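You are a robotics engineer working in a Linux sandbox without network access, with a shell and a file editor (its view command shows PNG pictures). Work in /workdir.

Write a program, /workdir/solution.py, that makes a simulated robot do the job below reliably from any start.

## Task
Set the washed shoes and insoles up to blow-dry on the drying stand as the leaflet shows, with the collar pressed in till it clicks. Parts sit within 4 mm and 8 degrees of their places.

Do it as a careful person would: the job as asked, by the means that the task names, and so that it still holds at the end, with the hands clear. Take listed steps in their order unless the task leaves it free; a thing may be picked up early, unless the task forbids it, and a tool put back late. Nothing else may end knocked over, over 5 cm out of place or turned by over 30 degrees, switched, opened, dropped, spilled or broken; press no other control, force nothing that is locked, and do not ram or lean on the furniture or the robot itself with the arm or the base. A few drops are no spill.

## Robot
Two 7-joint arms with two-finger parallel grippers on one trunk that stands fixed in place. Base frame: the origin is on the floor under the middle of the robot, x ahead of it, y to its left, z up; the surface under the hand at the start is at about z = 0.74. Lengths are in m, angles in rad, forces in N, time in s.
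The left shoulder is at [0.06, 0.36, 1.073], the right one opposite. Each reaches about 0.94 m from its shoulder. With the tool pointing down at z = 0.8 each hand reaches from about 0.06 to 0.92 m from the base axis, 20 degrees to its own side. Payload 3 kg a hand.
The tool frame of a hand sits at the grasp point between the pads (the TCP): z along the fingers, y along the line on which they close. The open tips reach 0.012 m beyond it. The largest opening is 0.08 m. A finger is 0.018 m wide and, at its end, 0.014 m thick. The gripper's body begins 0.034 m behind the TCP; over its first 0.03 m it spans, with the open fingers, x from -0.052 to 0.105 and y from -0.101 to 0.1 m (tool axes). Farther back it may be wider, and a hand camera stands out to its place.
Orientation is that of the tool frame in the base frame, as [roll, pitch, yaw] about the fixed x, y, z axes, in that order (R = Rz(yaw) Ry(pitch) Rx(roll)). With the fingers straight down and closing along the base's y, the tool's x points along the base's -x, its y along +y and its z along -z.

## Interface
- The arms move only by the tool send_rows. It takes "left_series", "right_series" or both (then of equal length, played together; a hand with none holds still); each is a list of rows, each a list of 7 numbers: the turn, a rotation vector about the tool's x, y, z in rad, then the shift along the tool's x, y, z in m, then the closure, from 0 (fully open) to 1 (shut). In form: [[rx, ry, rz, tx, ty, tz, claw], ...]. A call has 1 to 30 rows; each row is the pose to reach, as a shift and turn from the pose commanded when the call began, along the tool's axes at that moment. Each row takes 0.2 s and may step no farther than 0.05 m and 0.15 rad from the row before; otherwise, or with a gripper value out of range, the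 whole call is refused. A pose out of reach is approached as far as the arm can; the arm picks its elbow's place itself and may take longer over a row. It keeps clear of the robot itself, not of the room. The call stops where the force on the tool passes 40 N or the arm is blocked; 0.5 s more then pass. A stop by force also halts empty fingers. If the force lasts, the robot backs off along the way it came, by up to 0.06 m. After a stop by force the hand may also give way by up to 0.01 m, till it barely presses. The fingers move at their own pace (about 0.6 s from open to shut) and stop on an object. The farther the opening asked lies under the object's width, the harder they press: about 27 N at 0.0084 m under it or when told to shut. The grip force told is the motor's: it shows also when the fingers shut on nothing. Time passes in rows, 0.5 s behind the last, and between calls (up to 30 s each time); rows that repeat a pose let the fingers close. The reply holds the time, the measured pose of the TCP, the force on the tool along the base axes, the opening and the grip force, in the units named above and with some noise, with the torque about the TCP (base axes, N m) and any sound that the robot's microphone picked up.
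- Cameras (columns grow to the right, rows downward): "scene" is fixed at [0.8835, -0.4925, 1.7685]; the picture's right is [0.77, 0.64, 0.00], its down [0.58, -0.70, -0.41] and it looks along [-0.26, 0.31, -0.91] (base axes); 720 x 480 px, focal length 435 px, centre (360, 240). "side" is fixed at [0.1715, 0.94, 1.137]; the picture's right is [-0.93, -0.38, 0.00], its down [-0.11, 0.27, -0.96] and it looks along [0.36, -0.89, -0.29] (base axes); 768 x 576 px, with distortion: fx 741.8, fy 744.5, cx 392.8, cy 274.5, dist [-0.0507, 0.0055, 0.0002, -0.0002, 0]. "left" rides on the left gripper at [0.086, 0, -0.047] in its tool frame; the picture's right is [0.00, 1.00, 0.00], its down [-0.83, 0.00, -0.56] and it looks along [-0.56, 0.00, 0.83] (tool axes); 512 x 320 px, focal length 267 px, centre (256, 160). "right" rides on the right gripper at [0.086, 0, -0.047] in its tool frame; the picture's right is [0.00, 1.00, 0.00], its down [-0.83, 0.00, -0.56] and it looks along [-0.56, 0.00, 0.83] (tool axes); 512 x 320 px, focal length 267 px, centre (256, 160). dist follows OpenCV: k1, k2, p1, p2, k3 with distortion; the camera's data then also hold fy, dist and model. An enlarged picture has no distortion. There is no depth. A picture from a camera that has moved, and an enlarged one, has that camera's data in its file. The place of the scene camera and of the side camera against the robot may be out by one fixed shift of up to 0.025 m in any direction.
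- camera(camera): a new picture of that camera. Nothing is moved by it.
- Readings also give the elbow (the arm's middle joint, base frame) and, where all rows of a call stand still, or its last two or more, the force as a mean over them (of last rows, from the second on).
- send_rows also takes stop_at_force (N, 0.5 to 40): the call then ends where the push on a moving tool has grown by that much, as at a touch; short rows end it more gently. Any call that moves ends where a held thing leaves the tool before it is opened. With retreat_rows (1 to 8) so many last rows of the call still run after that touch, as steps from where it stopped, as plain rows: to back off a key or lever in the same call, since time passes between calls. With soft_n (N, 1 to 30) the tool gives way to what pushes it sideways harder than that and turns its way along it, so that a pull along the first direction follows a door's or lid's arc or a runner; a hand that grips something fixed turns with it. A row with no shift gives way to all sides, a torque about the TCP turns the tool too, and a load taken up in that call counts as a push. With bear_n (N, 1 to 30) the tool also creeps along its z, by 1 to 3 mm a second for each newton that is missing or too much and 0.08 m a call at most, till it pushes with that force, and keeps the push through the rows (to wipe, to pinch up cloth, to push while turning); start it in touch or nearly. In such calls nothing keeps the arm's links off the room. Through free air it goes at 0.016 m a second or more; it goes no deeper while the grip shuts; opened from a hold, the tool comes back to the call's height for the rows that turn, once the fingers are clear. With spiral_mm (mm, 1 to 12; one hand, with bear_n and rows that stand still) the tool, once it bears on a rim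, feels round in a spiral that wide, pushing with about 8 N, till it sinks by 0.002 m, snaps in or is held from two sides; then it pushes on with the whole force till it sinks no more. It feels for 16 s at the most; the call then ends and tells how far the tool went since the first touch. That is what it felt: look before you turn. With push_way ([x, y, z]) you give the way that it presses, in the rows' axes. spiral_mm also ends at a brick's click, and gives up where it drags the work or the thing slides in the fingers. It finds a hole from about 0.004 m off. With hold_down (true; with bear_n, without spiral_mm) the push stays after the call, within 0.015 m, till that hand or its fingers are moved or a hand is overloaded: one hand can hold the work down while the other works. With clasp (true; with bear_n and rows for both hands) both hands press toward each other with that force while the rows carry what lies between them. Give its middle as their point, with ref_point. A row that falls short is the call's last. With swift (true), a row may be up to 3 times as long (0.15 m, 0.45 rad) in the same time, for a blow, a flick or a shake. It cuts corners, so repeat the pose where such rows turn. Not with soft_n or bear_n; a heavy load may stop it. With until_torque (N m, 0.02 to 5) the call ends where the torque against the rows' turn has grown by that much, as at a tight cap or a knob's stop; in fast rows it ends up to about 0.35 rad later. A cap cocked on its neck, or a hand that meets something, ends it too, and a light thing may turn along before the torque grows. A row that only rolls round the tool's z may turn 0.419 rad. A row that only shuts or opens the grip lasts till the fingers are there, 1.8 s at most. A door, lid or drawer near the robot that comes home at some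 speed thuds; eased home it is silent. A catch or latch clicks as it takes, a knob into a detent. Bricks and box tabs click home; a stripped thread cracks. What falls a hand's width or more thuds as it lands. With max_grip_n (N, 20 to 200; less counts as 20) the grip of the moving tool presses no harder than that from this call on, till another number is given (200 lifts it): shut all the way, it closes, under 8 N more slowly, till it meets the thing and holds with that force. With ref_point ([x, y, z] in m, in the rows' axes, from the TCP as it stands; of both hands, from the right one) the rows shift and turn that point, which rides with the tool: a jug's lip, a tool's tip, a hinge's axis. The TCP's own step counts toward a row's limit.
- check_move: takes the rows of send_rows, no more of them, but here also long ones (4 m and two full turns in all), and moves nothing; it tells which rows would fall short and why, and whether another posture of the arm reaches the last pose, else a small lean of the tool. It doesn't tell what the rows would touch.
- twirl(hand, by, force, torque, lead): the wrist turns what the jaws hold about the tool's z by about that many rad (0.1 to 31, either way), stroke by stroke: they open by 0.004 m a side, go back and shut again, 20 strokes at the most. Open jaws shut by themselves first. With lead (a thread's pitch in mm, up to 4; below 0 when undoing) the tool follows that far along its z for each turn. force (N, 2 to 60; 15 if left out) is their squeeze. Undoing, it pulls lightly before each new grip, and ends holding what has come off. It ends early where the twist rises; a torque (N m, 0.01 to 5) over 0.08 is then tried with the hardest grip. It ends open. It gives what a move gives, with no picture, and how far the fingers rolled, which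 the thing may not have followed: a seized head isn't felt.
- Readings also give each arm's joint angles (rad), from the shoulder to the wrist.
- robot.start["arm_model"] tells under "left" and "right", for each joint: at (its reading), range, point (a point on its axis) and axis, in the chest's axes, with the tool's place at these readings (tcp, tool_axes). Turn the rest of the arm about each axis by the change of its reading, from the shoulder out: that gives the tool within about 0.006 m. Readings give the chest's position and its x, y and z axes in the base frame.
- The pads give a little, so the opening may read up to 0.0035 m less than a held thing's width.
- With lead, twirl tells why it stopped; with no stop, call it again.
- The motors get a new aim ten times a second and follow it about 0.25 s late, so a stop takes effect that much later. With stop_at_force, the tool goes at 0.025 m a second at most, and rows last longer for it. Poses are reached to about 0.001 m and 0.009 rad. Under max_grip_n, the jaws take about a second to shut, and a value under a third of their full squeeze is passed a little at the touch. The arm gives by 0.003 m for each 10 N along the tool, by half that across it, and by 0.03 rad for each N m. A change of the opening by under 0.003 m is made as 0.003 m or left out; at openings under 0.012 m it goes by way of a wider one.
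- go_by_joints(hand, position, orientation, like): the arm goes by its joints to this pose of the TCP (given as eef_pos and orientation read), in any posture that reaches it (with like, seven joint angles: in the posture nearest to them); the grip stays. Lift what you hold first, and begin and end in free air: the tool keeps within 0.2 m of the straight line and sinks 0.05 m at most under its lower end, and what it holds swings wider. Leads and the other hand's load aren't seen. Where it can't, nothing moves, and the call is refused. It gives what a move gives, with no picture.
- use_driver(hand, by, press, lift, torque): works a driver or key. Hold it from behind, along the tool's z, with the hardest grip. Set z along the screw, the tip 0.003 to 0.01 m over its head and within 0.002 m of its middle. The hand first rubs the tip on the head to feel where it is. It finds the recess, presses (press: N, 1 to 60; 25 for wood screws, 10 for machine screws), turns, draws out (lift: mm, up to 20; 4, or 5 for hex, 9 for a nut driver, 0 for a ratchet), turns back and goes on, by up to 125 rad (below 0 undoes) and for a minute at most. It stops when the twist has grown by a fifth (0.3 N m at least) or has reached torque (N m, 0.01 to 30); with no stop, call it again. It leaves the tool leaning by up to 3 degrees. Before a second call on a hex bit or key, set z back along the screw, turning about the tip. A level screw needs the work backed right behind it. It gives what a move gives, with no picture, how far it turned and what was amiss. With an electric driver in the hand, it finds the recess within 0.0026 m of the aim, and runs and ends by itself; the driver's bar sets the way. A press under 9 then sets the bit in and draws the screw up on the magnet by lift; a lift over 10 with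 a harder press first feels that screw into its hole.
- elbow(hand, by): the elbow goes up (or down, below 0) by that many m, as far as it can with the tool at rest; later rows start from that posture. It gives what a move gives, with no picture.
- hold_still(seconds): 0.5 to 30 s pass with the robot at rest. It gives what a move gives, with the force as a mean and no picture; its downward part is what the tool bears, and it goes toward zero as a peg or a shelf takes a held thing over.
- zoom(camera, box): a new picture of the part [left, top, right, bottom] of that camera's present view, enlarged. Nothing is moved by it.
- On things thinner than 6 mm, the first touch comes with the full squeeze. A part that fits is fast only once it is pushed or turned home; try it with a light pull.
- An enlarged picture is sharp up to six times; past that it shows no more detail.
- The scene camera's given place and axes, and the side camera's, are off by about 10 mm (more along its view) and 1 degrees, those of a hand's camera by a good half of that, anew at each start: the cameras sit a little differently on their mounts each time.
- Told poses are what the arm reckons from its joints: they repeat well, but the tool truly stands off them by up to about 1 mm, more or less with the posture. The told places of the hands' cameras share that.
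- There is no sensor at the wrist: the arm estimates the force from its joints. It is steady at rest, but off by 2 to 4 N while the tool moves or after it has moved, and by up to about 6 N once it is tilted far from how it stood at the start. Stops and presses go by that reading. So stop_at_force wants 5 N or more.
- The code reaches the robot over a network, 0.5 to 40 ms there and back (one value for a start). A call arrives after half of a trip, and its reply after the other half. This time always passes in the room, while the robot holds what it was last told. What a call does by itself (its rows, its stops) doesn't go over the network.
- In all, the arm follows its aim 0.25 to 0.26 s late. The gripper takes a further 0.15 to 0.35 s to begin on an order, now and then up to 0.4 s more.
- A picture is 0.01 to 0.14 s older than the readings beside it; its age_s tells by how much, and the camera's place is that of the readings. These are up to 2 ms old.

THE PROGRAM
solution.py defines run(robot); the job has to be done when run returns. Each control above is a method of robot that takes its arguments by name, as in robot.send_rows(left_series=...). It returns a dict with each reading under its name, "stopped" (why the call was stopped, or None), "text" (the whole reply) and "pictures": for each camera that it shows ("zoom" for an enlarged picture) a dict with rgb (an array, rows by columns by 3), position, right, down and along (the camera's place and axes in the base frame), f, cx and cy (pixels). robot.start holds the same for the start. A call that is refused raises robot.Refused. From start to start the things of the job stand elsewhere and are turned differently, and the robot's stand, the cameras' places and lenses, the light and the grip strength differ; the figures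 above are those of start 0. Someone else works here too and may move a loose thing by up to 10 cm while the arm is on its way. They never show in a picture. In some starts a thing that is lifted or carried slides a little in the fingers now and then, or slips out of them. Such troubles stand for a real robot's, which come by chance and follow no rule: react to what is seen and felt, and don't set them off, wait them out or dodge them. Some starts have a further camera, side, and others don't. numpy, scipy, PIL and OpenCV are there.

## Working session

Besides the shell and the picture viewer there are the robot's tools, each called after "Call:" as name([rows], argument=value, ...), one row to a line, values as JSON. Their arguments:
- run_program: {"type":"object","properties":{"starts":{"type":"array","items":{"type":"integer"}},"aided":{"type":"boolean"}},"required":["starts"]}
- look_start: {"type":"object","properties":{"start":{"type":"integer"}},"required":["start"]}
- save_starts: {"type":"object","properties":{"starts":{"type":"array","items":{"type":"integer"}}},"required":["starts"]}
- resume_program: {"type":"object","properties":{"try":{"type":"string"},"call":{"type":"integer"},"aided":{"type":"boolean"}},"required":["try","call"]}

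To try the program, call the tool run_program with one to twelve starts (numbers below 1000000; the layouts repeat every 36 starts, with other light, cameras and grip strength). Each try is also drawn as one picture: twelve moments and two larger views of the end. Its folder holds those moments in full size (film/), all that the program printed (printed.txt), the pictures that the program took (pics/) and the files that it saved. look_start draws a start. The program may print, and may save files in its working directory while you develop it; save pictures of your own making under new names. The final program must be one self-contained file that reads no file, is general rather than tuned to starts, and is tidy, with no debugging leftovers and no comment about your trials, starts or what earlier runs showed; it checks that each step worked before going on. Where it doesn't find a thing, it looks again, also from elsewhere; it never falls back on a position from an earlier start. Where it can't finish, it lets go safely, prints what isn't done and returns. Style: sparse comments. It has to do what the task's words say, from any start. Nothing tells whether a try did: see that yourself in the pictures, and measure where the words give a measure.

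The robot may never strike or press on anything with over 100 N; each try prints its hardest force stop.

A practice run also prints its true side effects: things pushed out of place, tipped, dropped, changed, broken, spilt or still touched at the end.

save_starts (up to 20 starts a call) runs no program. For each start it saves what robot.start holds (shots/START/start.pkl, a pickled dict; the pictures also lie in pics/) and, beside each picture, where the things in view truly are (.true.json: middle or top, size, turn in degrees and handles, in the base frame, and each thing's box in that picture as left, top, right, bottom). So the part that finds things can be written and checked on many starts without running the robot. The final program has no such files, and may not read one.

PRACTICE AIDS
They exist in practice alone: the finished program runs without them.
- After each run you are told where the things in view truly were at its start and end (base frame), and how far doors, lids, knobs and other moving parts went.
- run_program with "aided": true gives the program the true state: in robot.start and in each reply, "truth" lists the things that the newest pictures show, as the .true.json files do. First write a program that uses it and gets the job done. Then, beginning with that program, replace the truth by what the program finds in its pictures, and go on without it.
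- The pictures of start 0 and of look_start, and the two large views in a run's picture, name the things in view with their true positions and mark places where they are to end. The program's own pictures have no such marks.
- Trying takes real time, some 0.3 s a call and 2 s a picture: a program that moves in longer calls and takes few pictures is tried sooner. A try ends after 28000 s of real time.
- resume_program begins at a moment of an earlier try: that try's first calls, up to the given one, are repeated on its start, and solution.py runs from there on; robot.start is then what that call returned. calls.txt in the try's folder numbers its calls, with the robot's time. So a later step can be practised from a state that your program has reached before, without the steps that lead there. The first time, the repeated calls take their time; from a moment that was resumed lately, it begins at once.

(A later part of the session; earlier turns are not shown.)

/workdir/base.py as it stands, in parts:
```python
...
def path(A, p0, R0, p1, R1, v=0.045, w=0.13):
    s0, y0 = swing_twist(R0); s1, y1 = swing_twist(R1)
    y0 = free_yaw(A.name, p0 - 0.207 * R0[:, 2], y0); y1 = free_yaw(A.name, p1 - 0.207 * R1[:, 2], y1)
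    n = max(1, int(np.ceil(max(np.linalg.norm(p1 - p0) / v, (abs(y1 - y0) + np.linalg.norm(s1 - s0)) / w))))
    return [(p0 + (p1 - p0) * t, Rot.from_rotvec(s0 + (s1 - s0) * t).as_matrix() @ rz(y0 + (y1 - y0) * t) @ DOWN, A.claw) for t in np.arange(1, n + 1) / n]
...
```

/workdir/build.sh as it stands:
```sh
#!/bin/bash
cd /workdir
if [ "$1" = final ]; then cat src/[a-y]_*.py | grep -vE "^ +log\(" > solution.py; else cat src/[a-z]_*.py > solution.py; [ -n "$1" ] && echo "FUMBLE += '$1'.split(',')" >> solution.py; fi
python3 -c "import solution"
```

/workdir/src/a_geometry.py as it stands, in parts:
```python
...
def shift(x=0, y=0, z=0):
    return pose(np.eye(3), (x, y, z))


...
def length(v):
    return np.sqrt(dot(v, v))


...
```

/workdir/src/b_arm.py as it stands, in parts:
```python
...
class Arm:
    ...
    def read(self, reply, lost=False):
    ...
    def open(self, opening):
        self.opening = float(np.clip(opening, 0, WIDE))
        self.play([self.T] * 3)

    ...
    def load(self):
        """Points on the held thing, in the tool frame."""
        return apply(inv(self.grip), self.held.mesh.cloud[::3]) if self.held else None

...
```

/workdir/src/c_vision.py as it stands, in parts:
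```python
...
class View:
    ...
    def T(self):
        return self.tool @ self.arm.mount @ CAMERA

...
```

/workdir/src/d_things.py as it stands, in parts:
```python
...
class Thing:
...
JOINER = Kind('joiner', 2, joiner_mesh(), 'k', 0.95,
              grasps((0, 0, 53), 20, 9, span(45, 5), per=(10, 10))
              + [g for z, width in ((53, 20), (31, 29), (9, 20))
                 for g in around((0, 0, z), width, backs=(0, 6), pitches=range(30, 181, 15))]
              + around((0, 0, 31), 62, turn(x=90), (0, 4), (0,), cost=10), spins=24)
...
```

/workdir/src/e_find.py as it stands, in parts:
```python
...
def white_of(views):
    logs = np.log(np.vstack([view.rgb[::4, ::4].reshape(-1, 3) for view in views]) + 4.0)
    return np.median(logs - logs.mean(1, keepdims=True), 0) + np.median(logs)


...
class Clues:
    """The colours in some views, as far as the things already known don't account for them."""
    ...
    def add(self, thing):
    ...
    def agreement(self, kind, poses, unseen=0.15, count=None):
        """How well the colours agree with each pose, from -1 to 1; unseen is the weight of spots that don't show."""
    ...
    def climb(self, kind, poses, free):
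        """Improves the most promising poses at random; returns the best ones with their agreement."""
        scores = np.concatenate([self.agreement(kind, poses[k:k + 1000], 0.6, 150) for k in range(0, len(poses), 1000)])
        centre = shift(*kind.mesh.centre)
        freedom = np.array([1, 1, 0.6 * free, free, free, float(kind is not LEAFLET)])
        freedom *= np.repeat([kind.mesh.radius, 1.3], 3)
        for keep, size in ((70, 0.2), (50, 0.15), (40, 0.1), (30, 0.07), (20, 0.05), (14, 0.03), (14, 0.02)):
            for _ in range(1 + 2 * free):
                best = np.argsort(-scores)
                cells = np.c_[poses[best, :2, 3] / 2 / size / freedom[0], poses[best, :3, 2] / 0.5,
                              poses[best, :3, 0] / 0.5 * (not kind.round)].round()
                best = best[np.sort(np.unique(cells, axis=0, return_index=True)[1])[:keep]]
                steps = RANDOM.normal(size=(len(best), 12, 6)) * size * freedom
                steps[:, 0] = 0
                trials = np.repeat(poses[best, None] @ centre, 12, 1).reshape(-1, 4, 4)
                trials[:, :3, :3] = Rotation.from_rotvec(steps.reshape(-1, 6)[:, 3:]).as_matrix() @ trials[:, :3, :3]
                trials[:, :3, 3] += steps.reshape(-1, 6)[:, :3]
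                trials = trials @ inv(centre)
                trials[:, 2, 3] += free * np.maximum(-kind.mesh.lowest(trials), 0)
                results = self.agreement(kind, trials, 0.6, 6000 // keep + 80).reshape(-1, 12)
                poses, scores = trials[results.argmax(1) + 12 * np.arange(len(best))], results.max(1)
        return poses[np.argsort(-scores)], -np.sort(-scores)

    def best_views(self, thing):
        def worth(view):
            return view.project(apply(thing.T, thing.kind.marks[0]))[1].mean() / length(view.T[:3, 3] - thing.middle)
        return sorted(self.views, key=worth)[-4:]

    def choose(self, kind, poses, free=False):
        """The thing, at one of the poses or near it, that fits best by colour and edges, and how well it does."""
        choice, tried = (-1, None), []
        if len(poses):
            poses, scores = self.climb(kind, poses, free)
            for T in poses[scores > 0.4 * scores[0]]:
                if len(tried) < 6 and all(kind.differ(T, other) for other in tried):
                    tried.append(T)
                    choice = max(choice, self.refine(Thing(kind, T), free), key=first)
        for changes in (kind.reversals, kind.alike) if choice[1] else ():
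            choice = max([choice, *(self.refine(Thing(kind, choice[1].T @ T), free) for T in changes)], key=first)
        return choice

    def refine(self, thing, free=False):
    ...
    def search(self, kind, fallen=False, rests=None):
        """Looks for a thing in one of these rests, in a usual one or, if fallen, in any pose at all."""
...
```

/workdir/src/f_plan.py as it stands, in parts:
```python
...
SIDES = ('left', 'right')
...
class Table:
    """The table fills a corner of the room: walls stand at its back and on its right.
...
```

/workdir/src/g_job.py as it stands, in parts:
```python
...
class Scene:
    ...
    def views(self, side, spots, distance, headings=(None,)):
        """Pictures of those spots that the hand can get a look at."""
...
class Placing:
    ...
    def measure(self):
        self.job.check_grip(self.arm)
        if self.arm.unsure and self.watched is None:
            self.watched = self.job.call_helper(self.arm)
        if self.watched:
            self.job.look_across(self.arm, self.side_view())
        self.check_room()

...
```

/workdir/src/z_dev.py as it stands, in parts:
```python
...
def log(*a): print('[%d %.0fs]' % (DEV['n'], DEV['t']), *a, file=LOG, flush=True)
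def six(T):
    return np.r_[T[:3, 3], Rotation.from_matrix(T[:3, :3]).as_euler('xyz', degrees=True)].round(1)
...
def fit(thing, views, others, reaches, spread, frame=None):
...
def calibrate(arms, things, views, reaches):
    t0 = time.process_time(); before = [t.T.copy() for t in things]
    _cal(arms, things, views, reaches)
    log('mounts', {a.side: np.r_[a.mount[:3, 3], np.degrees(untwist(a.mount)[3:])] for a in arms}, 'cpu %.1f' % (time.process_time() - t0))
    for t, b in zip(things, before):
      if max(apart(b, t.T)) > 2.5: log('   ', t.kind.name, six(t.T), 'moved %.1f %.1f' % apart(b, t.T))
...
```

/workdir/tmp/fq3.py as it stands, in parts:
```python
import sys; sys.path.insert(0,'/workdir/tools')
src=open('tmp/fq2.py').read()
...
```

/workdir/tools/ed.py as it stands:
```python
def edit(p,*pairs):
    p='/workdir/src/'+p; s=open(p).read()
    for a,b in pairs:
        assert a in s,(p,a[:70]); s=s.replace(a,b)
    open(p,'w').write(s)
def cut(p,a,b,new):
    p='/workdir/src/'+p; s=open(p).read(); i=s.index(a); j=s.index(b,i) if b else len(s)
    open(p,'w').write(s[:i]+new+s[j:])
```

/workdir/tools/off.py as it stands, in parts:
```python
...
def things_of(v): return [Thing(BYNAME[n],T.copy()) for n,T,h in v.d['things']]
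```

```bash
cd /workdir && ls runs/078_start239/pics | head -20; cat tools/off.py tools/state.py tmp/m.py; cat src/c_vision.py
```

```text
000_left.json
000_left.png
000_right.json
000_right.png
000_scene.json
000_scene.png
000_side.json
000_side.png
018_left.json
018_left.png
021_left.json
021_left.png
024_left.json
024_left.png
027_left.json
027_left.png
045_right.json
045_right.png
051_right.json
051_right.png
import sys; sys.path.insert(0,'/workdir')
import pickle,warnings; warnings.filterwarnings('ignore')
import solution as S
from solution import *
S.log=lambda *a: print(*a)
BYNAME={k.name:k for k in NAMES.values()}
class FArm: pass
def load(run,sel=lambda d:True,mount='last'):
    D=pickle.load(open(f'/workdir/runs/{run}/views.pkl','rb')); arms={}
    for side in SIDES:
        a=arms[side]=FArm(); a.side=side; a.held=None
        ms=[d['mount'] for d in D if d['side']==side]; a.mount=ms[-1] if mount=='last' and ms else np.eye(4)
    for side in SIDES:
        p=arms[side].partner=FArm(); p.T=shift(z=-5000); p.gap=80
    V=[]
    for i,d in enumerate(D):
        d['i']=i
        if not sel(d): continue
        a=arms[d['side']]; a.T=d['T']; a.gap=d['gap']
        v=View(a,dict(rgb=cv2.imdecode(np.frombuffer(d['png'],np.uint8),1),f=d['f'],cx=d['cx'],cy=d['cy'])); v.d=d; V.append(v)
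    return arms,V
def things_of(v): return [Thing(BYNAME[n],T.copy()) for n,T,h in v.d['things']]
from tools.off import *
def job_at(run, i=-1):
    D=pickle.load(open(f'/workdir/runs/{run}/views.pkl','rb')); d=D[i]
    job=Job.__new__(Job); job.things=[Thing(BYNAME[n],T.copy()) for n,T,h in d['things']]
    job.table=Table()
    arms,V=load(run,lambda d:d['i']<4,None)
    locate_fingers(arms['left'],V); arms['left'].white=white_of(V); job.table.measure(V)
    job.arms=arms; job.tries=dict.fromkeys(SEATS,0); job.sounds=["snap"]; job.done=set(); job.setbacks=[]
    for a in arms.values(): a.T=PARK[a.side]; a.opening=a.gap=80
    return job
import sys,glob,cv2,numpy as np,os
run=sys.argv[1]; a,b=int(sys.argv[2]),int(sys.argv[3]); step=int(sys.argv[4]) if len(sys.argv)>4 else 1
fs=[f for f in sorted(glob.glob(f'/workdir/runs/{run}/pics/*.png'),key=lambda f:int(os.path.basename(f).split('_')[0])) if a<=int(os.path.basename(f).split('_')[0])<=b][::step][:20]
ims=[]
for f in fs:
    im=cv2.convertScaleAbs(cv2.resize(cv2.imread(f),(384,240)),alpha=1.3); cv2.putText(im,os.path.basename(f)[:-4],(5,20),0,0.6,(0,0,255),2); ims.append(im)
while len(ims)%4: ims.append(0*ims[0])
cv2.imwrite('/workdir/tmp/h1.png',np.vstack([np.hstack(ims[k:k+4]) for k in range(0,len(ims),4)]))


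# ---------------------------------------------------------------- seeing

FINGER = Mesh(([[(x * wide, y, z) for x, y in ((-1, near), (1, near), (1, far), (-1, far))]
                for z, wide, near, far in ((-34, 11, 1, 28), (-22, 11, 1, 26), (-7, 10, -0.6, 16), (13, 10, -0.6, 15),
                                           (13, 0, 7, 7))], 'k'))
SLIDING = np.array([30, 30, 0, 0, 0, 0.5])
LOOSE = np.array([10, 10, 10, 0.2, 0.2, 0.2])
NARROWING = (6, 4, 2.5, 1.5, 1, 1)


def first(pair):
    return pair[0]


def sample(image, pixels):
    return cv2.remap(image, (pixels - 0.5).astype(np.float32), None, cv2.INTER_LINEAR, borderMode=cv2.BORDER_REPLICATE)


class View:
    def __init__(self, arm, picture):
        self.arm, self.rgb = arm, picture['rgb']
        self.tool, self.colours = arm.T, None
        self.f, self.centre = picture['f'], np.array([picture['cx'], picture['cy']])
        self.size = np.array(self.rgb.shape[1::-1])
        self.smooth = cv2.GaussianBlur(np.sqrt(self.rgb.astype(np.float32) + 6), (0, 0), 0.8)
        self.hands = [(FINGER, arm.T @ turn(z=z) @ shift(y=arm.gap / 2)) for z in (0, 180)]
        self.hands.append((hand_mesh(round(arm.partner.gap)), arm.partner.T))

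    @property
    def T(self):
        return self.tool @ self.arm.mount @ CAMERA

    def project(self, points):
        """Pixels of the points, and whether each is in the picture."""
        local = apply(inv(self.T), points)
        pixels = local[..., :2] / np.maximum(local[..., 2:], 1) * self.f + self.centre
        return pixels, (local[..., 2] > 20) & (pixels > 2).all(-1) & (pixels < self.size - 2).all(-1)

    def sees(self, points, things):
        """Which points are in the picture and hidden neither by the things nor by the hands."""
        seen = self.project(points)[1]
        eye = self.T[:3, 3]
        for mesh, T in self.hands + [(thing.mesh, thing.T) for thing in things]:
            near = seen & (length(np.cross(unit(points - eye), apply(T, mesh.centre) - eye)) < mesh.radius)
            if near.any():
                back = inv(T)
                seen[near] = ~mesh.hides(apply(back, eye), apply(back, points[near]))
        return seen

    def outline(self, thing, others):
        """Visible points on the thing's edges, and the directions across these edges in the picture."""
        mesh = thing.mesh
        facing = dot(apply(inv(thing.T), self.T[:3, 3]) - mesh.middles, mesh.normals) > 0
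        a, b = facing[mesh.edges[:, 2:].T]
        ends = apply(thing.T, mesh.vertices)[mesh.edges[(a != b) | (a & mesh.sharp), :2]]
        ends = ends[(apply(inv(self.T), ends)[..., 2] > 10).all(1)]
        if not len(ends):
            return np.zeros((0, 3)), np.zeros((0, 2))
        along = np.diff(self.project(ends)[0], axis=1)[:, 0]
        sizes = length(along) + 1e-6
        total = np.cumsum(sizes)
        marks = np.arange(0, total[-1], max(3, total[-1] / 1200))
        k = np.searchsorted(total, marks)
        points = ends[k, 1] + (ends[k, 0] - ends[k, 1]) * ((total[k] - marks) / sizes[k])[:, None]
        seen = self.sees(points, [thing, *others])
        return points[seen], unit(along[k[seen], ::-1] * (1, -1))

    def edge_offsets(self, pixels, across, reach):
        """How far the nearest edge lies across each pixel, and how distinct it is (0 to 1)."""
        steps = np.arange(-np.ceil(reach) - 2, np.ceil(reach) + 2.1, 0.5)
        profile = sample(self.smooth, pixels[:, None] + across[:, None] * steps[:, None])
        slope = length(profile[:, 2:] - profile[:, :-2])
        before, here, after, steps = slope[:, :-2], slope[:, 1:-1], slope[:, 2:], steps[2:-2]
        merit = np.sqrt(here) * (here >= after) * (here > before) * np.exp(-0.5 * (steps / (0.6 * reach)) ** 2)
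        best = np.arange(len(pixels)), merit.argmax(1)
        before, here, after = before[best], here[best], after[best]
        offsets = steps[best[1]] + 0.5 * np.clip(0.5 * (before - after) / (before - 2 * here + after - 1e-6), -1, 1)
        return offsets, np.minimum(here / 0.8, 1) * (merit[best] > 0) * (here > 0.2)

    def edge_terms(self, thing, others, reach, frame):
        """Least-squares terms that pull the model onto the edges within reach (mm), and the counts of hits and tries.

        The unknowns are the thing's twist in the frame and the turn of the camera about the fingers.
        """
        points, across = self.outline(thing, others)
        if len(points) < 8:
            return np.zeros((9, 10)), np.zeros(2)
        local = apply(inv(self.T), points)
        scale = self.f / np.median(local[:, 2])
        width = max(reach * scale, 2)
        offsets, weights = self.edge_offsets(self.project(points)[0], across, width)
        hits = ((abs(offsets) < max(1.2, 0.8 * scale)) * np.minimum(2 * weights, 1)).sum()
        gain = np.c_[across, -dot(across, local[:, :2]) / local[:, 2]] * self.f / local[:, 2:]
        gain = gain @ self.T[:3, :3].T
        rows = np.hstack([gain @ frame[:3, :3], np.cross(points - frame[:3, 3], gain) @ frame[:3, :3],
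                          np.cross(gain, points - self.tool[:3, 3]) @ self.tool[:3, :3]])
        weights = weights / (1 + (offsets / (0.4 * width)) ** 2) / (0.25 + (0.3 * scale) ** 2)
        weights *= min(0.3, 60 / len(points))
        return rows.T * weights @ np.c_[rows, offsets], np.array([hits, len(points)])


def fit(thing, views, others, reaches, spread, frame=None):
    """Moves the thing's model onto the edges in the views and returns the share of its outline that is found.

    spread tells how far it may shift and turn along the axes of frame; reaches are the search widths in mm.
    """
    lying = frame is None and thing.mesh.lowest(thing.T) < 3
    frame = thing.level if frame is None else frame
    stiffness, total = (np.array(spread) + 1e-6) ** -2.0, np.zeros(6)
    for reach in reaches:
        terms, (hits, tries) = map(sum, zip(*[view.edge_terms(thing, others, reach, frame) for view in views]))
        if lying:
            foot = min(apply(thing.T, thing.mesh.hull), key=lambda point: point[2])
            row = np.r_[UP, np.cross(foot - frame[:3, 3], UP) @ frame[:3, :3], 0, 0, 0, -foot[2]]
            terms += 25 * np.outer(row[:9], row)
        step = np.linalg.solve(terms[:6, :6] + np.diag(stiffness), terms[:6, 9] - stiffness * total)
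        total += step
        thing.T = frame @ twist(step) @ inv(frame) @ thing.T
    return hits / max(tries, 20)


def best_fit(thing, views, others, starts, spread, frame=None, enough=1):
    """Fits from each start in turn till one does well enough, keeps the best pose and returns its share.

    Poses are compared by the length of outline that bears them out, so that none wins by hiding a part.
    """
    fits = []
    for thing.T in starts:
        share = fit(thing, views, others, NARROWING, spread, frame)
        shown = sum(len(view.outline(thing, others)[0]) for view in views)
        fits.append(((share - 0.45 - 0.025 * bool(fits)) * shown ** 0.7, share, thing.T))
        if share > enough:
            break
    _, share, thing.T = max(fits, key=first)
    return share


def locate_fingers(arm, views):
    """Shifts the camera on its mount until the dark pads of the open hand lie where the views show them."""
    view = next(view for view in views if view.arm is arm)
    light = np.mean([view.smooth.sum(2) for view in views if view.arm is arm], 0)
    rim = np.vstack([np.linspace((9, 49.4, 7.6), (9.1, 49.4, -3.4), 8), np.linspace((9, 43, 9.4), (9, 48, 9.4), 8)])
    outward = np.repeat([(0, 1, 0), (0, 0, 1.4)], 8, 0)
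    rim, outward = (np.vstack([half, half * (1, -1, 1)]) for half in (rim, outward))
    for step, count in ((1.4, 15), (0.4, 6), (0.1, 6)):
        shifts = np.array(list(itertools.product(np.arange(-count, count + 1) * step, repeat=3)))
        contrast = 0
        for side in (1, -1):
            points = apply(view.tool, rim + side * max(step, 0.35) * outward - shifts[:, None])
            pixels = view.project(points)[0]
            contrast += side * sample(light, pixels).sum(1)
        arm.mount = shift(*shifts[contrast.argmax()]) @ arm.mount


def calibrate(arms, things, views, reaches):
    """Corrects the turn of the hands' cameras about the fingers together with the poses of the things."""
    stiffness = (np.concatenate([t.spread for t in things] + [[0.015] * 3] * len(arms)) + 1e-6) ** -2.0
    total = np.zeros(len(stiffness))
    for reach in reaches:
        normal, pull = np.diag(stiffness), -stiffness * total
        for (k, thing), view in itertools.product(enumerate(things), views):
            terms = view.edge_terms(thing, [t for t in things if t is not thing], reach, thing.level)[0]
            unknowns = np.r_[6 * k + np.arange(6), 6 * len(things) + 3 * arms.index(view.arm) + np.arange(3)]
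            normal[np.ix_(unknowns, unknowns)] += terms[:, :9] * thing.kind.trust
            pull[unknowns] += terms[:, 9] * thing.kind.trust
        steps = np.linalg.solve(normal, pull)
        total += steps
        for thing, step in zip(things, steps[:6 * len(things)].reshape(-1, 6)):
            thing.T = thing.level @ twist(step) @ inv(thing.level) @ thing.T
        for arm, step in zip(arms, steps[6 * len(things):].reshape(-1, 3)):
            arm.mount = twist(np.r_[0, 0, 0, step]) @ arm.mount
```

```bash
cd /workdir && python3 tmp/m.py 078_start239 18 145 && ls runs/078_start239/pics/*.png | wc -l
```

```text
36
```

View /workdir/tmp/h1.png

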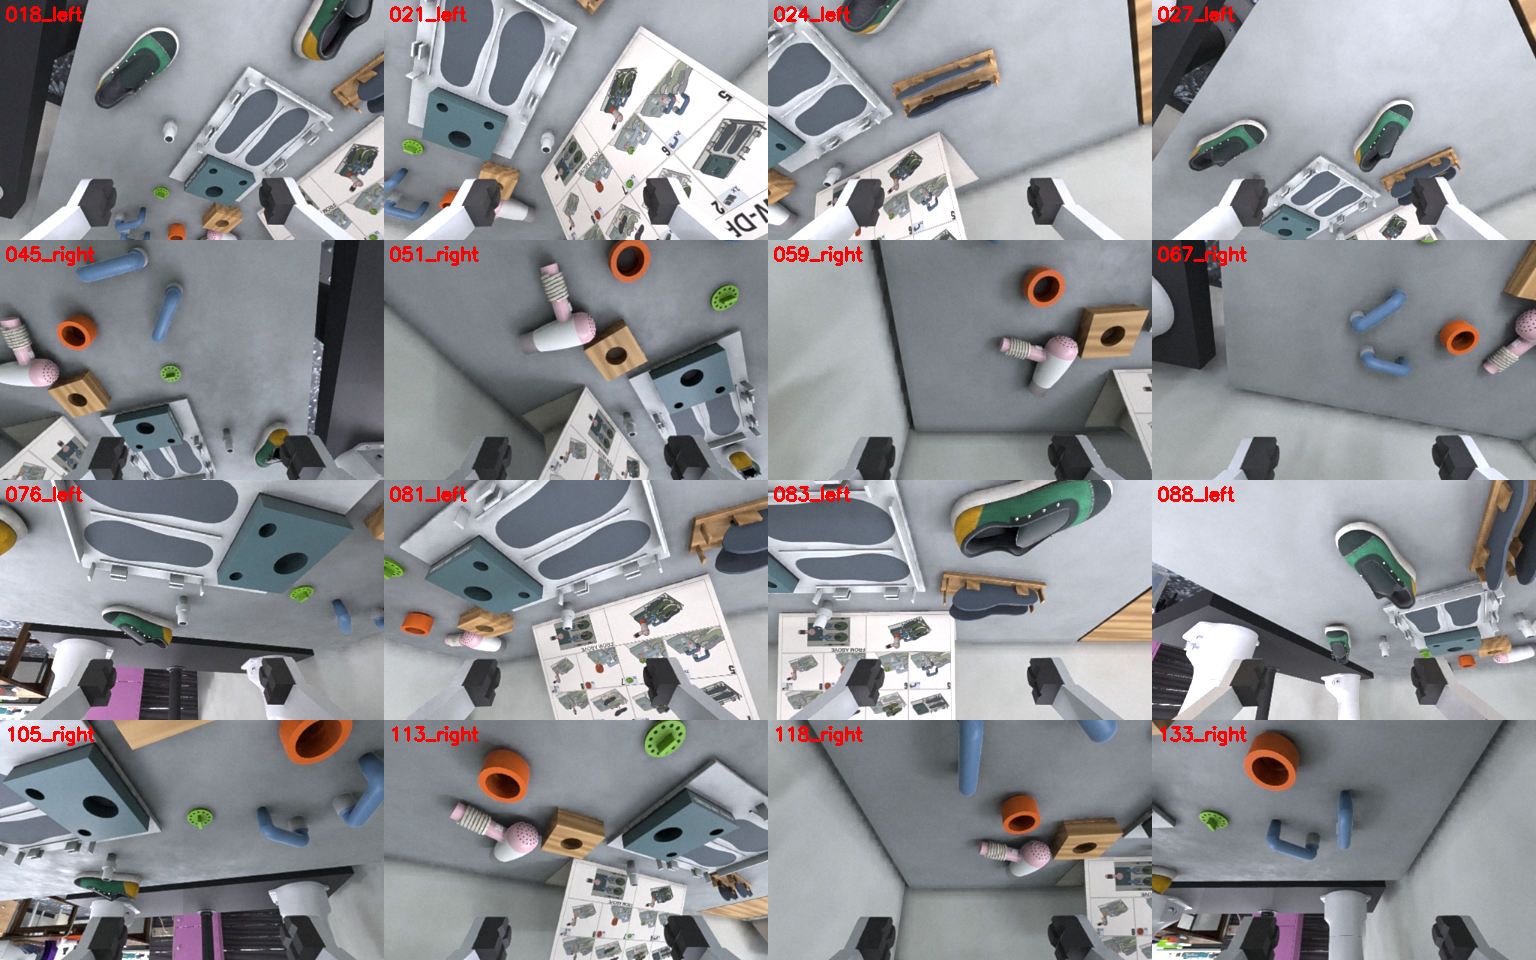

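```bash
cd /workdir && python3 - <<'E'
import re,glob,numpy as np,collections
S=collections.defaultdict(list); extra=0; n=0
for f in sorted(glob.glob('/workdir/runs/0[5-7]*/log.txt')):
    L=open(f).read().split('\n')
    end=next((i for i,l in enumerate(L) if '] plan ' in l),len(L))
    F=[re.match(r'\[(\d+) .*?\] find (.*?) (-?[0-9.]+) (\[.*\]|None)',l) for l in L[:end]]
    F=[m for m in F if m]
    if not F: continue
    n+=1
    calls=sorted({int(m.group(1)) for m in F})
    for m in F: S[m.group(2)].append(float(m.group(3)))
    low=[(m.group(1),m.group(2),m.group(3)) for m in F if float(m.group(3))<{'joiner':.95,'leaflet':.65,'stand':.9,'insole rack':.65,'dryer holder':.8,'shoe':.8,'insole':.7,'spout':.85,'cartridge':.95,'collar':.95,'dryer':.9}[m.group(2)]]
    if low and '074' not in f and '075' not in f: print(f[14:26],calls,low[:8])
for k,v in S.items(): print(k,len(v),np.percentile(v,[2,5,10,25,50]).round(2))
print(n)
E
```

```text
050_start50/ [34, 67] [('34', 'joiner', '0.64'), ('34', 'joiner', '0.74')]
052_start117 [42, 79] [('42', 'joiner', '0.92'), ('42', 'joiner', '0.93'), ('79', 'joiner', '0.79')]
057_start124 [37, 70] [('37', 'joiner', '0.71'), ('37', 'joiner', '0.75')]
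058_start127 [45, 78, 112, 145] [('45', 'stand', '0.61'), ('45', 'stand', '0.62'), ('45', 'stand', '0.62'), ('45', 'stand', '0.69'), ('45', 'shoe', '-1'), ('45', 'shoe', '-1'), ('45', 'insole', '0.45'), ('45', 'insole', '0.45')]
060_start115 [39, 78] [('39', 'cartridge', '0.93'), ('39', 'cartridge', '0.92')]
060_start117 [42, 79] [('42', 'joiner', '0.89'), ('42', 'joiner', '0.94')]
062_start150 [61] [('61', 'joiner', '0.74')]
062_start151 [35, 73] [('35', 'cartridge', '0.81'), ('35', 'cartridge', '0.8')]
062_start152 [44, 83] [('44', 'joiner', '0.91'), ('44', 'joiner', '0.92')]
062_start153 [38, 73] [('38', 'joiner', '0.9'), ('38', 'joiner', '0.9')]
064_start30/ [33, 60, 91, 121] [('33', 'dryer holder', '0.5'), ('33', 'dryer holder', '0.44'), ('33', 'dryer', '0.48'), ('33', 'dryer', '0.46'), ('33', 'joiner', '0.9'), ('33', 'joiner', '0.91'), ('60', 'dryer holder', '-1'), ('60', 'dryer holder', '-1')]
065_start30/ [33] [('33', 'dryer holder', '0.42'), ('33', 'dryer holder', '0.45')]
065_start66/ [34] [('34', 'dryer holder', '0.46'), ('34', 'dryer holder', '0.48')]
066_start30/ [33] [('33', 'dryer holder', '0.42'), ('33', 'dryer holder', '0.52')]
066_start66/ [34] [('34', 'dryer holder', '0.48'), ('34', 'dryer holder', '0.5')]
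068_start210 [36] [('36', 'dryer holder', '0.54'), ('36', 'dryer holder', '0.61')]
068_start225 [40] [('40', 'dryer holder', '0.58'), ('40', 'dryer holder', '0.57'), ('40', 'dryer', '0.89'), ('40', 'dryer', '0.88'), ('40', 'joiner', '0.84'), ('40', 'joiner', '0.85')]
073_start210 [36] [('36', 'dryer holder', '0.55'), ('36', 'dryer holder', '0.47')]
073_start225 [40] [('40', 'dryer holder', '0.59'), ('40', 'dryer holder', '0.57')]
073_start232 [34, 68] [('34', 'joiner', '0.74'), ('34', 'joiner', '0.79'), ('34', 'joiner', '0.75'), ('34', 'joiner', '0.72'), ('68', 'joiner', '0.94')]
078_start236 [42, 81] [('42', 'joiner', '0.81'), ('42', 'joiner', '0.88'), ('42', 'joiner', '0.86'), ('42', 'joiner', '0.81')]
078_start239 [57, 113, 181, 245] [('57', 'joiner', '0.85'), ('57', 'joiner', '0.87'), ('57', 'joiner', '0.88'), ('57', 'joiner', '0.86'), ('113', 'joiner', '0.86'), ('113', 'joiner', '0.84'), ('181', 'joiner', '0.63'), ('181', 'joiner', '0.6')]
078_start246 [40] [('40', 'dryer holder', '0.59'), ('40', 'dryer holder', '0.56')]
leaflet 92 [0.85 0.88 0.91 0.97 1.04]
stand 116 [-1.   -1.   -1.    0.98  1.15]
dryer holder 117 [-1.    0.14  0.48  0.95  1.38]
insole rack 92 [1.03 1.04 1.05 1.11 1.17]
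shoe 200 [-1.    0.27  0.87  1.03  1.09]
insole 200 [0.07 0.29 0.7  0.89 1.09]
spout 192 [0.58 0.96 1.06 1.17 1.33]
cartridge 107 [-1.   -1.   -1.    1.25  1.39]
collar 101 [0.56 0.59 1.21 1.32 1.49]
dryer 100 [0.42 0.48 1.1  1.27 1.35]
joiner 220 [0.73 0.79 0.86 1.05 1.18]
92
```

```bash
cd /workdir && cat > tmp/t1.py <<'E'
from tools.off import *
arms,V=load('078_start239',lambda d:True)
for s in SIDES:
    own=[v for v in V if v.arm.side==s]; arms[s].white=white_of(own[:4])
things=things_of(V[-1]); table=Table(); table.measure(V[:4])
print(len(V),[ (t.kind.name) for t in things])
def test(views):
    c=Clues(views,things,table); t=Thing(JOINER,shift(437,106)); s,t=c.refine(t)
    print('score %.2f agree %.2f'%(s,c.agreement(JOINER,t.T[None])[0]),six(t.T))
    for v in c.best_views(t):
        u=Thing(JOINER,t.T.copy()); q=fit(u,[v],things,(1.5,),np.zeros(6)); c1=Clues([v],things,table)
        print('   ',v.d['n'],'dist %.0f'%length(v.T[:3,3]-t.middle),'q %.2f agree %.2f'%(q,c1.agreement(JOINER,t.T[None])[0]))
for sl in (slice(0,8),slice(0,16),slice(0,32)): test(V[sl])
calibrate(list(arms.values()),things,V[:16],(6,4,3,2,1.5))
print({s:six(a.mount) for s,a in arms.items()})
for sl in (slice(0,8),slice(0,16),slice(0,32)): test(V[sl])
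E
./py tmp/t1.py
```

```text
32 ['leaflet', 'stand', 'dryer holder', 'insole rack', 'shoe', 'shoe', 'insole', 'insole', 'spout', 'spout', 'cartridge', 'collar', 'dryer', 'joiner']
score 0.92 agree 0.22 [438.5 106.5   0.    0.   -0.    0. ]
    57 dist 426 q 0.00 agree 0.00
    23 dist 594 q 0.00 agree 0.00
    38 dist 579 q 0.57 agree 0.33
    15 dist 423 q 0.82 agree 0.41
score 0.94 agree 0.28 [438.4 105.8  -0.   -0.    0.    0. ]
    38 dist 579 q 0.64 agree 0.34
    88 dist 494 q 0.41 agree 0.40
    15 dist 423 q 0.79 agree 0.42
    64 dist 418 q 0.82 agree 0.52
score 0.97 agree 0.26 [438.5 105.8  -0.   -0.    0.   -0. ]
    88 dist 494 q 0.40 agree 0.40
    189 dist 462 q 0.78 agree 0.50
    15 dist 423 q 0.79 agree 0.43
    64 dist 418 q 0.80 agree 0.52
mounts {'left': array([  5.65,   2.07, -12.04,  -0.55,   0.25,  -0.13]), 'right': array([ 6.89, -6.3 , -2.05, -0.34,  0.72,  0.12])} cpu 2.6
    leaflet [923.9 143.1  -0.   -0.   -0.  -88.7] moved 3.6 0.2
    spout [ 539.3 -355.5    0.     0.     0.   178.5] moved 3.4 0.0
    collar [ 652.1 -271.2   -0.     0.     0.     3.1] moved 2.9 0.0
    dryer [ 879.6 -231.9   20.7   85.2    5.8 -100.7] moved 3.0 1.8
{'left': array([  5.7,   2.1, -12. ,  -0.5,   0.2,  -0.1]), 'right': array([ 6.9, -6.3, -2. , -0.3,  0.7,  0.1])}
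score 1.03 agree 0.26 [438.1 105.7   0.    0.    0.    0. ]
    57 dist 427 q 0.00 agree 0.00
    23 dist 595 q 0.00 agree 0.00
    38 dist 579 q 0.75 agree 0.45
    15 dist 423 q 0.80 agree 0.44
score 1.07 agree 0.29 [437.5 105.9   0.   -0.    0.   -0. ]
    38 dist 579 q 0.77 agree 0.45
    88 dist 495 q 0.78 agree 0.40
    15 dist 423 q 0.80 agree 0.39
    64 dist 418 q 0.83 agree 0.53
score 1.05 agree 0.27 [437.3 105.9   0.   -0.    0.   -0. ]
    88 dist 495 q 0.78 agree 0.40
    189 dist 463 q 0.79 agree 0.51
    15 dist 423 q 0.74 agree 0.39
    64 dist 419 q 0.82 agree 0.52
```

```bash
cd /workdir && cat > tmp/t2.py <<'E'
from tools.off import *
S.log=lambda *a:None
for run in sys.argv[1:]:
    arms,V=load(run,lambda d:d['i']<32)
    for s in SIDES:
        own=[v for v in V if v.arm.side==s]; arms[s].white=white_of(own[:4])
    allt=things_of(V[-1]); things=[t for t in allt if t.kind is not JOINER]; table=Table(); table.measure(V[:4])
    calibrate(list(arms.values()),things,V[:16],(6,4,3,2,1.5))
    print(run,[t.T[:2,3].round() for t in allt if t.kind is JOINER])
    for sl in (slice(0,8),slice(8,16)):
        for rep in range(3):
            c=Clues(V[sl],things,table); out=[]
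            for k in range(3):
                s,t=c.search(JOINER)
                if t is None: break
                out.append('%.2f %s a%.2f'%(s,t.T[:2,3].round(),c.agreement(JOINER,t.T[None])[0])); c.add(t)
            print('  ',sl,out)
E
./py tmp/t2.py 078_start239 078_start236 073_start232
```

```text
078_start239 [array([788.,  73.])]
   slice(0, 8, None) ['1.22 [787.  71.] a0.41', '0.94 [ 750. -258.] a0.48', '0.72 [ 722. -214.] a0.37']
   slice(0, 8, None) ['1.25 [787.  71.] a0.42', '0.97 [ 750. -258.] a0.49', '0.70 [ 723. -212.] a0.31']
   slice(0, 8, None) ['1.25 [787.  71.] a0.41', '0.91 [ 750. -258.] a0.47', '0.76 [ 721. -215.] a0.40']
   slice(8, 16, None) ['1.14 [437. 106.] a0.30', '1.03 [788.  71.] a0.23', '0.50 [ 747. -257.] a0.11']
   slice(8, 16, None) ['1.13 [437. 106.] a0.29', '1.02 [788.  71.] a0.21', '0.50 [ 717. -199.] a0.12']
   slice(8, 16, None) ['1.13 [437. 106.] a0.30', '0.99 [788.  72.] a0.20', '0.52 [722. 474.] a0.14']
078_start236 [array([ 413., -101.]), array([447.,  14.])]
   slice(0, 8, None) ['1.16 [ 413. -101.] a0.35', '1.06 [447.  15.] a0.26', '0.59 [ 700. -248.] a0.36']
   slice(0, 8, None) ['1.14 [ 413. -101.] a0.34', '1.10 [447.  15.] a0.27', '0.60 [ 697. -245.] a0.39']
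   slice(0, 8, None) ['1.13 [ 413. -101.] a0.34', '1.09 [447.  15.] a0.27', '0.68 [ 691. -236.] a0.39']
   slice(8, 16, None) ['1.26 [ 413. -101.] a0.40', '1.26 [447.  14.] a0.39', '0.61 [438. 461.] a0.11']
   slice(8, 16, None) ['1.28 [447.  14.] a0.41', '1.22 [ 413. -101.] a0.35', '0.65 [438. 461.] a0.12']
   slice(8, 16, None) ['1.30 [447.  14.] a0.41', '1.21 [ 413. -101.] a0.35', '0.62 [437. 461.] a0.11']
073_start232 [array([ 754., -321.]), array([ 814., -425.])]
   slice(0, 8, None) ['1.29 [ 754. -322.] a0.47', '0.74 [842. 240.] a0.33', '0.70 [846. 204.] a0.31']
   slice(0, 8, None) ['1.31 [ 754. -322.] a0.48', '0.71 [842. 238.] a0.33', '0.69 [ 808. -568.] a0.29']
   slice(0, 8, None) ['1.30 [ 754. -322.] a0.48', '0.70 [ 807. -566.] a0.29', '0.76 [843. 236.] a0.37']
   slice(8, 16, None) ['1.02 [ 754. -321.] a0.26', '0.88 [ 814. -425.] a0.11', '0.63 [717. 276.] a0.19']
   slice(8, 16, None) ['0.70 [ 750. -330.] a0.32', '0.60 [719. 271.] a0.16', '0.59 [662. 308.] a0.29']
   slice(8, 16, None) ['1.04 [ 754. -321.] a0.26', '0.86 [ 814. -425.] a0.11', '0.64 [716. 276.] a0.17']
```

```bash
cd /workdir && cat > tmp/t3.py <<'E'
from tools.off import *
import glob,os,re,time
S.log=lambda *a:None
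part=int(sys.argv[1]); out=[]
runs=sorted(os.path.basename(os.path.dirname(f)) for f in glob.glob('/workdir/runs/0[5-7]*/views.pkl'))
seen=set(); R=[]
for run in runs[::-1]:
    k=run.split('start')[1]
    txt=open(f'/workdir/runs/{run}/log.txt').read(); m=re.search(r'\[(\d+) \d+s\] plan shoe',txt)
    if k in seen or not m or run[:3] in('074','075'): continue
    seen.add(k); R.append((run,int(m.group(1))))
_ref=Clues.refine
for run,n in R[part::2]:
    D=pickle.load(open(f'/workdir/runs/{run}/views.pkl','rb')); d=next(d for d in D if d['n']>n)
    allt=[Thing(BYNAME[nm],T.copy()) for nm,T,h in d['things']]
    arms,V=load(run,lambda d:d['i']<8)
    if [v.arm.side for v in V]!=['left']*4+['right']*4: continue
    for s in SIDES: arms[s].white=white_of([v for v in V if v.arm.side==s])
    things=[t for t in allt if t.kind is not JOINER]; J=[t for t in allt if t.kind is JOINER]; table=Table(); table.measure(V[:4])
    c=Clues(V,things,table); row=[]; t0=time.time()
    own=[]
    for j in J:
        s,t=c.refine(Thing(JOINER,j.T.copy())); own.append((s,c.agreement(JOINER,t.T[None])[0]))
    for k in range(3):
        s,t=c.search(JOINER)
        if t is None: break
        true=min(length(t.middle-j.middle) for j in J)<8
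        row.append((s,c.agreement(JOINER,t.T[None])[0],true)); c.add(t)
    out.append((run,own,row,time.time()-t0))
pickle.dump(out,open(f'/workdir/tmp/jb{part}.pkl','wb'))
E
cat > tmp/t4.py <<'E'
import pickle,numpy as np
np.set_printoptions(suppress=True,precision=2,linewidth=200)
O=sum((pickle.load(open(f'/workdir/tmp/jb{p}.pkl','rb')) for p in (0,1)),[])
T=np.array([o for r in O for o in r[1]]); F=np.array([x[:2] for r in O for x in r[2] if not x[2]])
print(len(O),'time',np.mean([r[3] for r in O]).round(1),'recall',sum(x[2] for r in O for x in r[2]),'of',len(T))
for r in O:
    if sum(x[2] for x in r[2][:2])<2 or min(x[0] for x in r[2][:2])<0.95: print(r[0],np.array(r[1]).ravel(),[(round(x[0],2),x[2]) for x in r[2]])
print('true worst',T[np.argsort(T[:,0])[:8]].T); print('false best',F[np.argsort(-F[:,0])[:8]].T)
E
(./py tmp/t3.py 0 & ./py tmp/t3.py 1; wait); python3 tmp/t4.py
```

```text
65 time 1.6 recall 125 of 130
062_start150 [1.36 0.51 1.19 0.28] [(np.float64(1.4), np.True_), (np.float64(0.8), np.False_), (np.float64(0.69), np.False_)]
060_start117 [1.19 0.34 1.01 0.16] [(np.float64(1.18), np.True_), (np.float64(0.92), np.False_), (np.float64(0.8), np.False_)]
073_start232 [1.3  0.48 1.09 0.22] [(np.float64(1.28), np.True_), (np.float64(0.73), np.False_), (np.float64(0.68), np.False_)]
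061_start124 [1.35 0.49 1.14 0.28] [(np.float64(1.39), np.True_), (np.float64(0.76), np.False_), (np.float64(0.69), np.False_)]
050_start50 [1.26 0.33 1.06 0.19] [(np.float64(1.25), np.True_), (np.float64(0.67), np.False_), (np.float64(0.63), np.False_)]
true worst [[0.96 1.01 1.02 1.02 1.05 1.06 1.06 1.06]
 [0.21 0.16 0.3  0.21 0.35 0.19 0.27 0.23]]
false best [[0.92 0.92 0.92 0.91 0.9  0.89 0.87 0.85]
 [0.45 0.41 0.35 0.49 0.49 0.47 0.44 0.32]]
```

```bash
cd /workdir && cat > tmp/e1.py <<'E'
import sys; sys.path.insert(0,'/workdir/tools')
from ed import *
edit('e_find.py',
("""                best = np.argsort(-scores)
                cells = np.c_[poses[best, :2, 3] / 2 / size / freedom[0], poses[best, :3, 2] / 0.5,
""","""                best, cell = np.argsort(-scores), 25 if kind.round and not free else 2 * size * freedom[0]
                cells = np.c_[poses[best, :2, 3] / cell, poses[best, :3, 2] / 0.5,
"""),
("""            for T in poses[scores > 0.4 * scores[0]]:
                if len(tried) < 6 and all""","""            for T in poses[scores > (0.1 if kind is JOINER else 0.4) * scores[0]]:
                if len(tried) < (14 if kind is JOINER else 6) and all"""))
E
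python3 tmp/e1.py && ./build.sh && (./py tmp/t3.py 0 & ./py tmp/t3.py 1; wait); python3 tmp/t4.py;  ./py tmp/t2.py 078_start239
```

```text
65 time 3.1 recall 128 of 130
060_start117 [1.19 0.34 1.01 0.16] [(np.float64(1.22), np.True_), (np.float64(0.94), np.False_), (np.float64(0.91), np.False_)]
061_start124 [1.35 0.49 1.14 0.28] [(np.float64(1.38), np.True_), (np.float64(0.85), np.False_), (np.float64(0.76), np.False_)]
true worst [[0.96 1.01 1.02 1.02 1.05 1.06 1.06 1.06]
 [0.21 0.16 0.3  0.21 0.35 0.19 0.27 0.23]]
false best [[1.   0.94 0.91 0.9  0.9  0.89 0.88 0.88]
 [0.4  0.24 0.47 0.35 0.51 0.37 0.49 0.48]]
078_start239 [array([788.,  73.])]
   slice(0, 8, None) ['1.26 [787.  71.] a0.43', '1.03 [438. 106.] a0.27', '0.88 [ 747. -250.] a0.50']
   slice(0, 8, None) ['1.26 [787.  71.] a0.43', '1.05 [438. 106.] a0.26', '0.85 [ 747. -253.] a0.49']
   slice(0, 8, None) ['1.23 [787.  71.] a0.41', '1.03 [438. 106.] a0.27', '0.92 [ 750. -258.] a0.48']
   slice(8, 16, None) ['1.13 [437. 106.] a0.30', '1.00 [788.  71.] a0.19', '0.52 [ 747. -259.] a0.09']
   slice(8, 16, None) ['1.16 [437. 106.] a0.29', '0.58 [787.  37.] a0.22', '0.52 [ 748. -257.] a0.10']
   slice(8, 16, None) ['1.15 [437. 106.] a0.31', '1.01 [788.  71.] a0.21', '0.51 [722. 414.] a0.11']
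```

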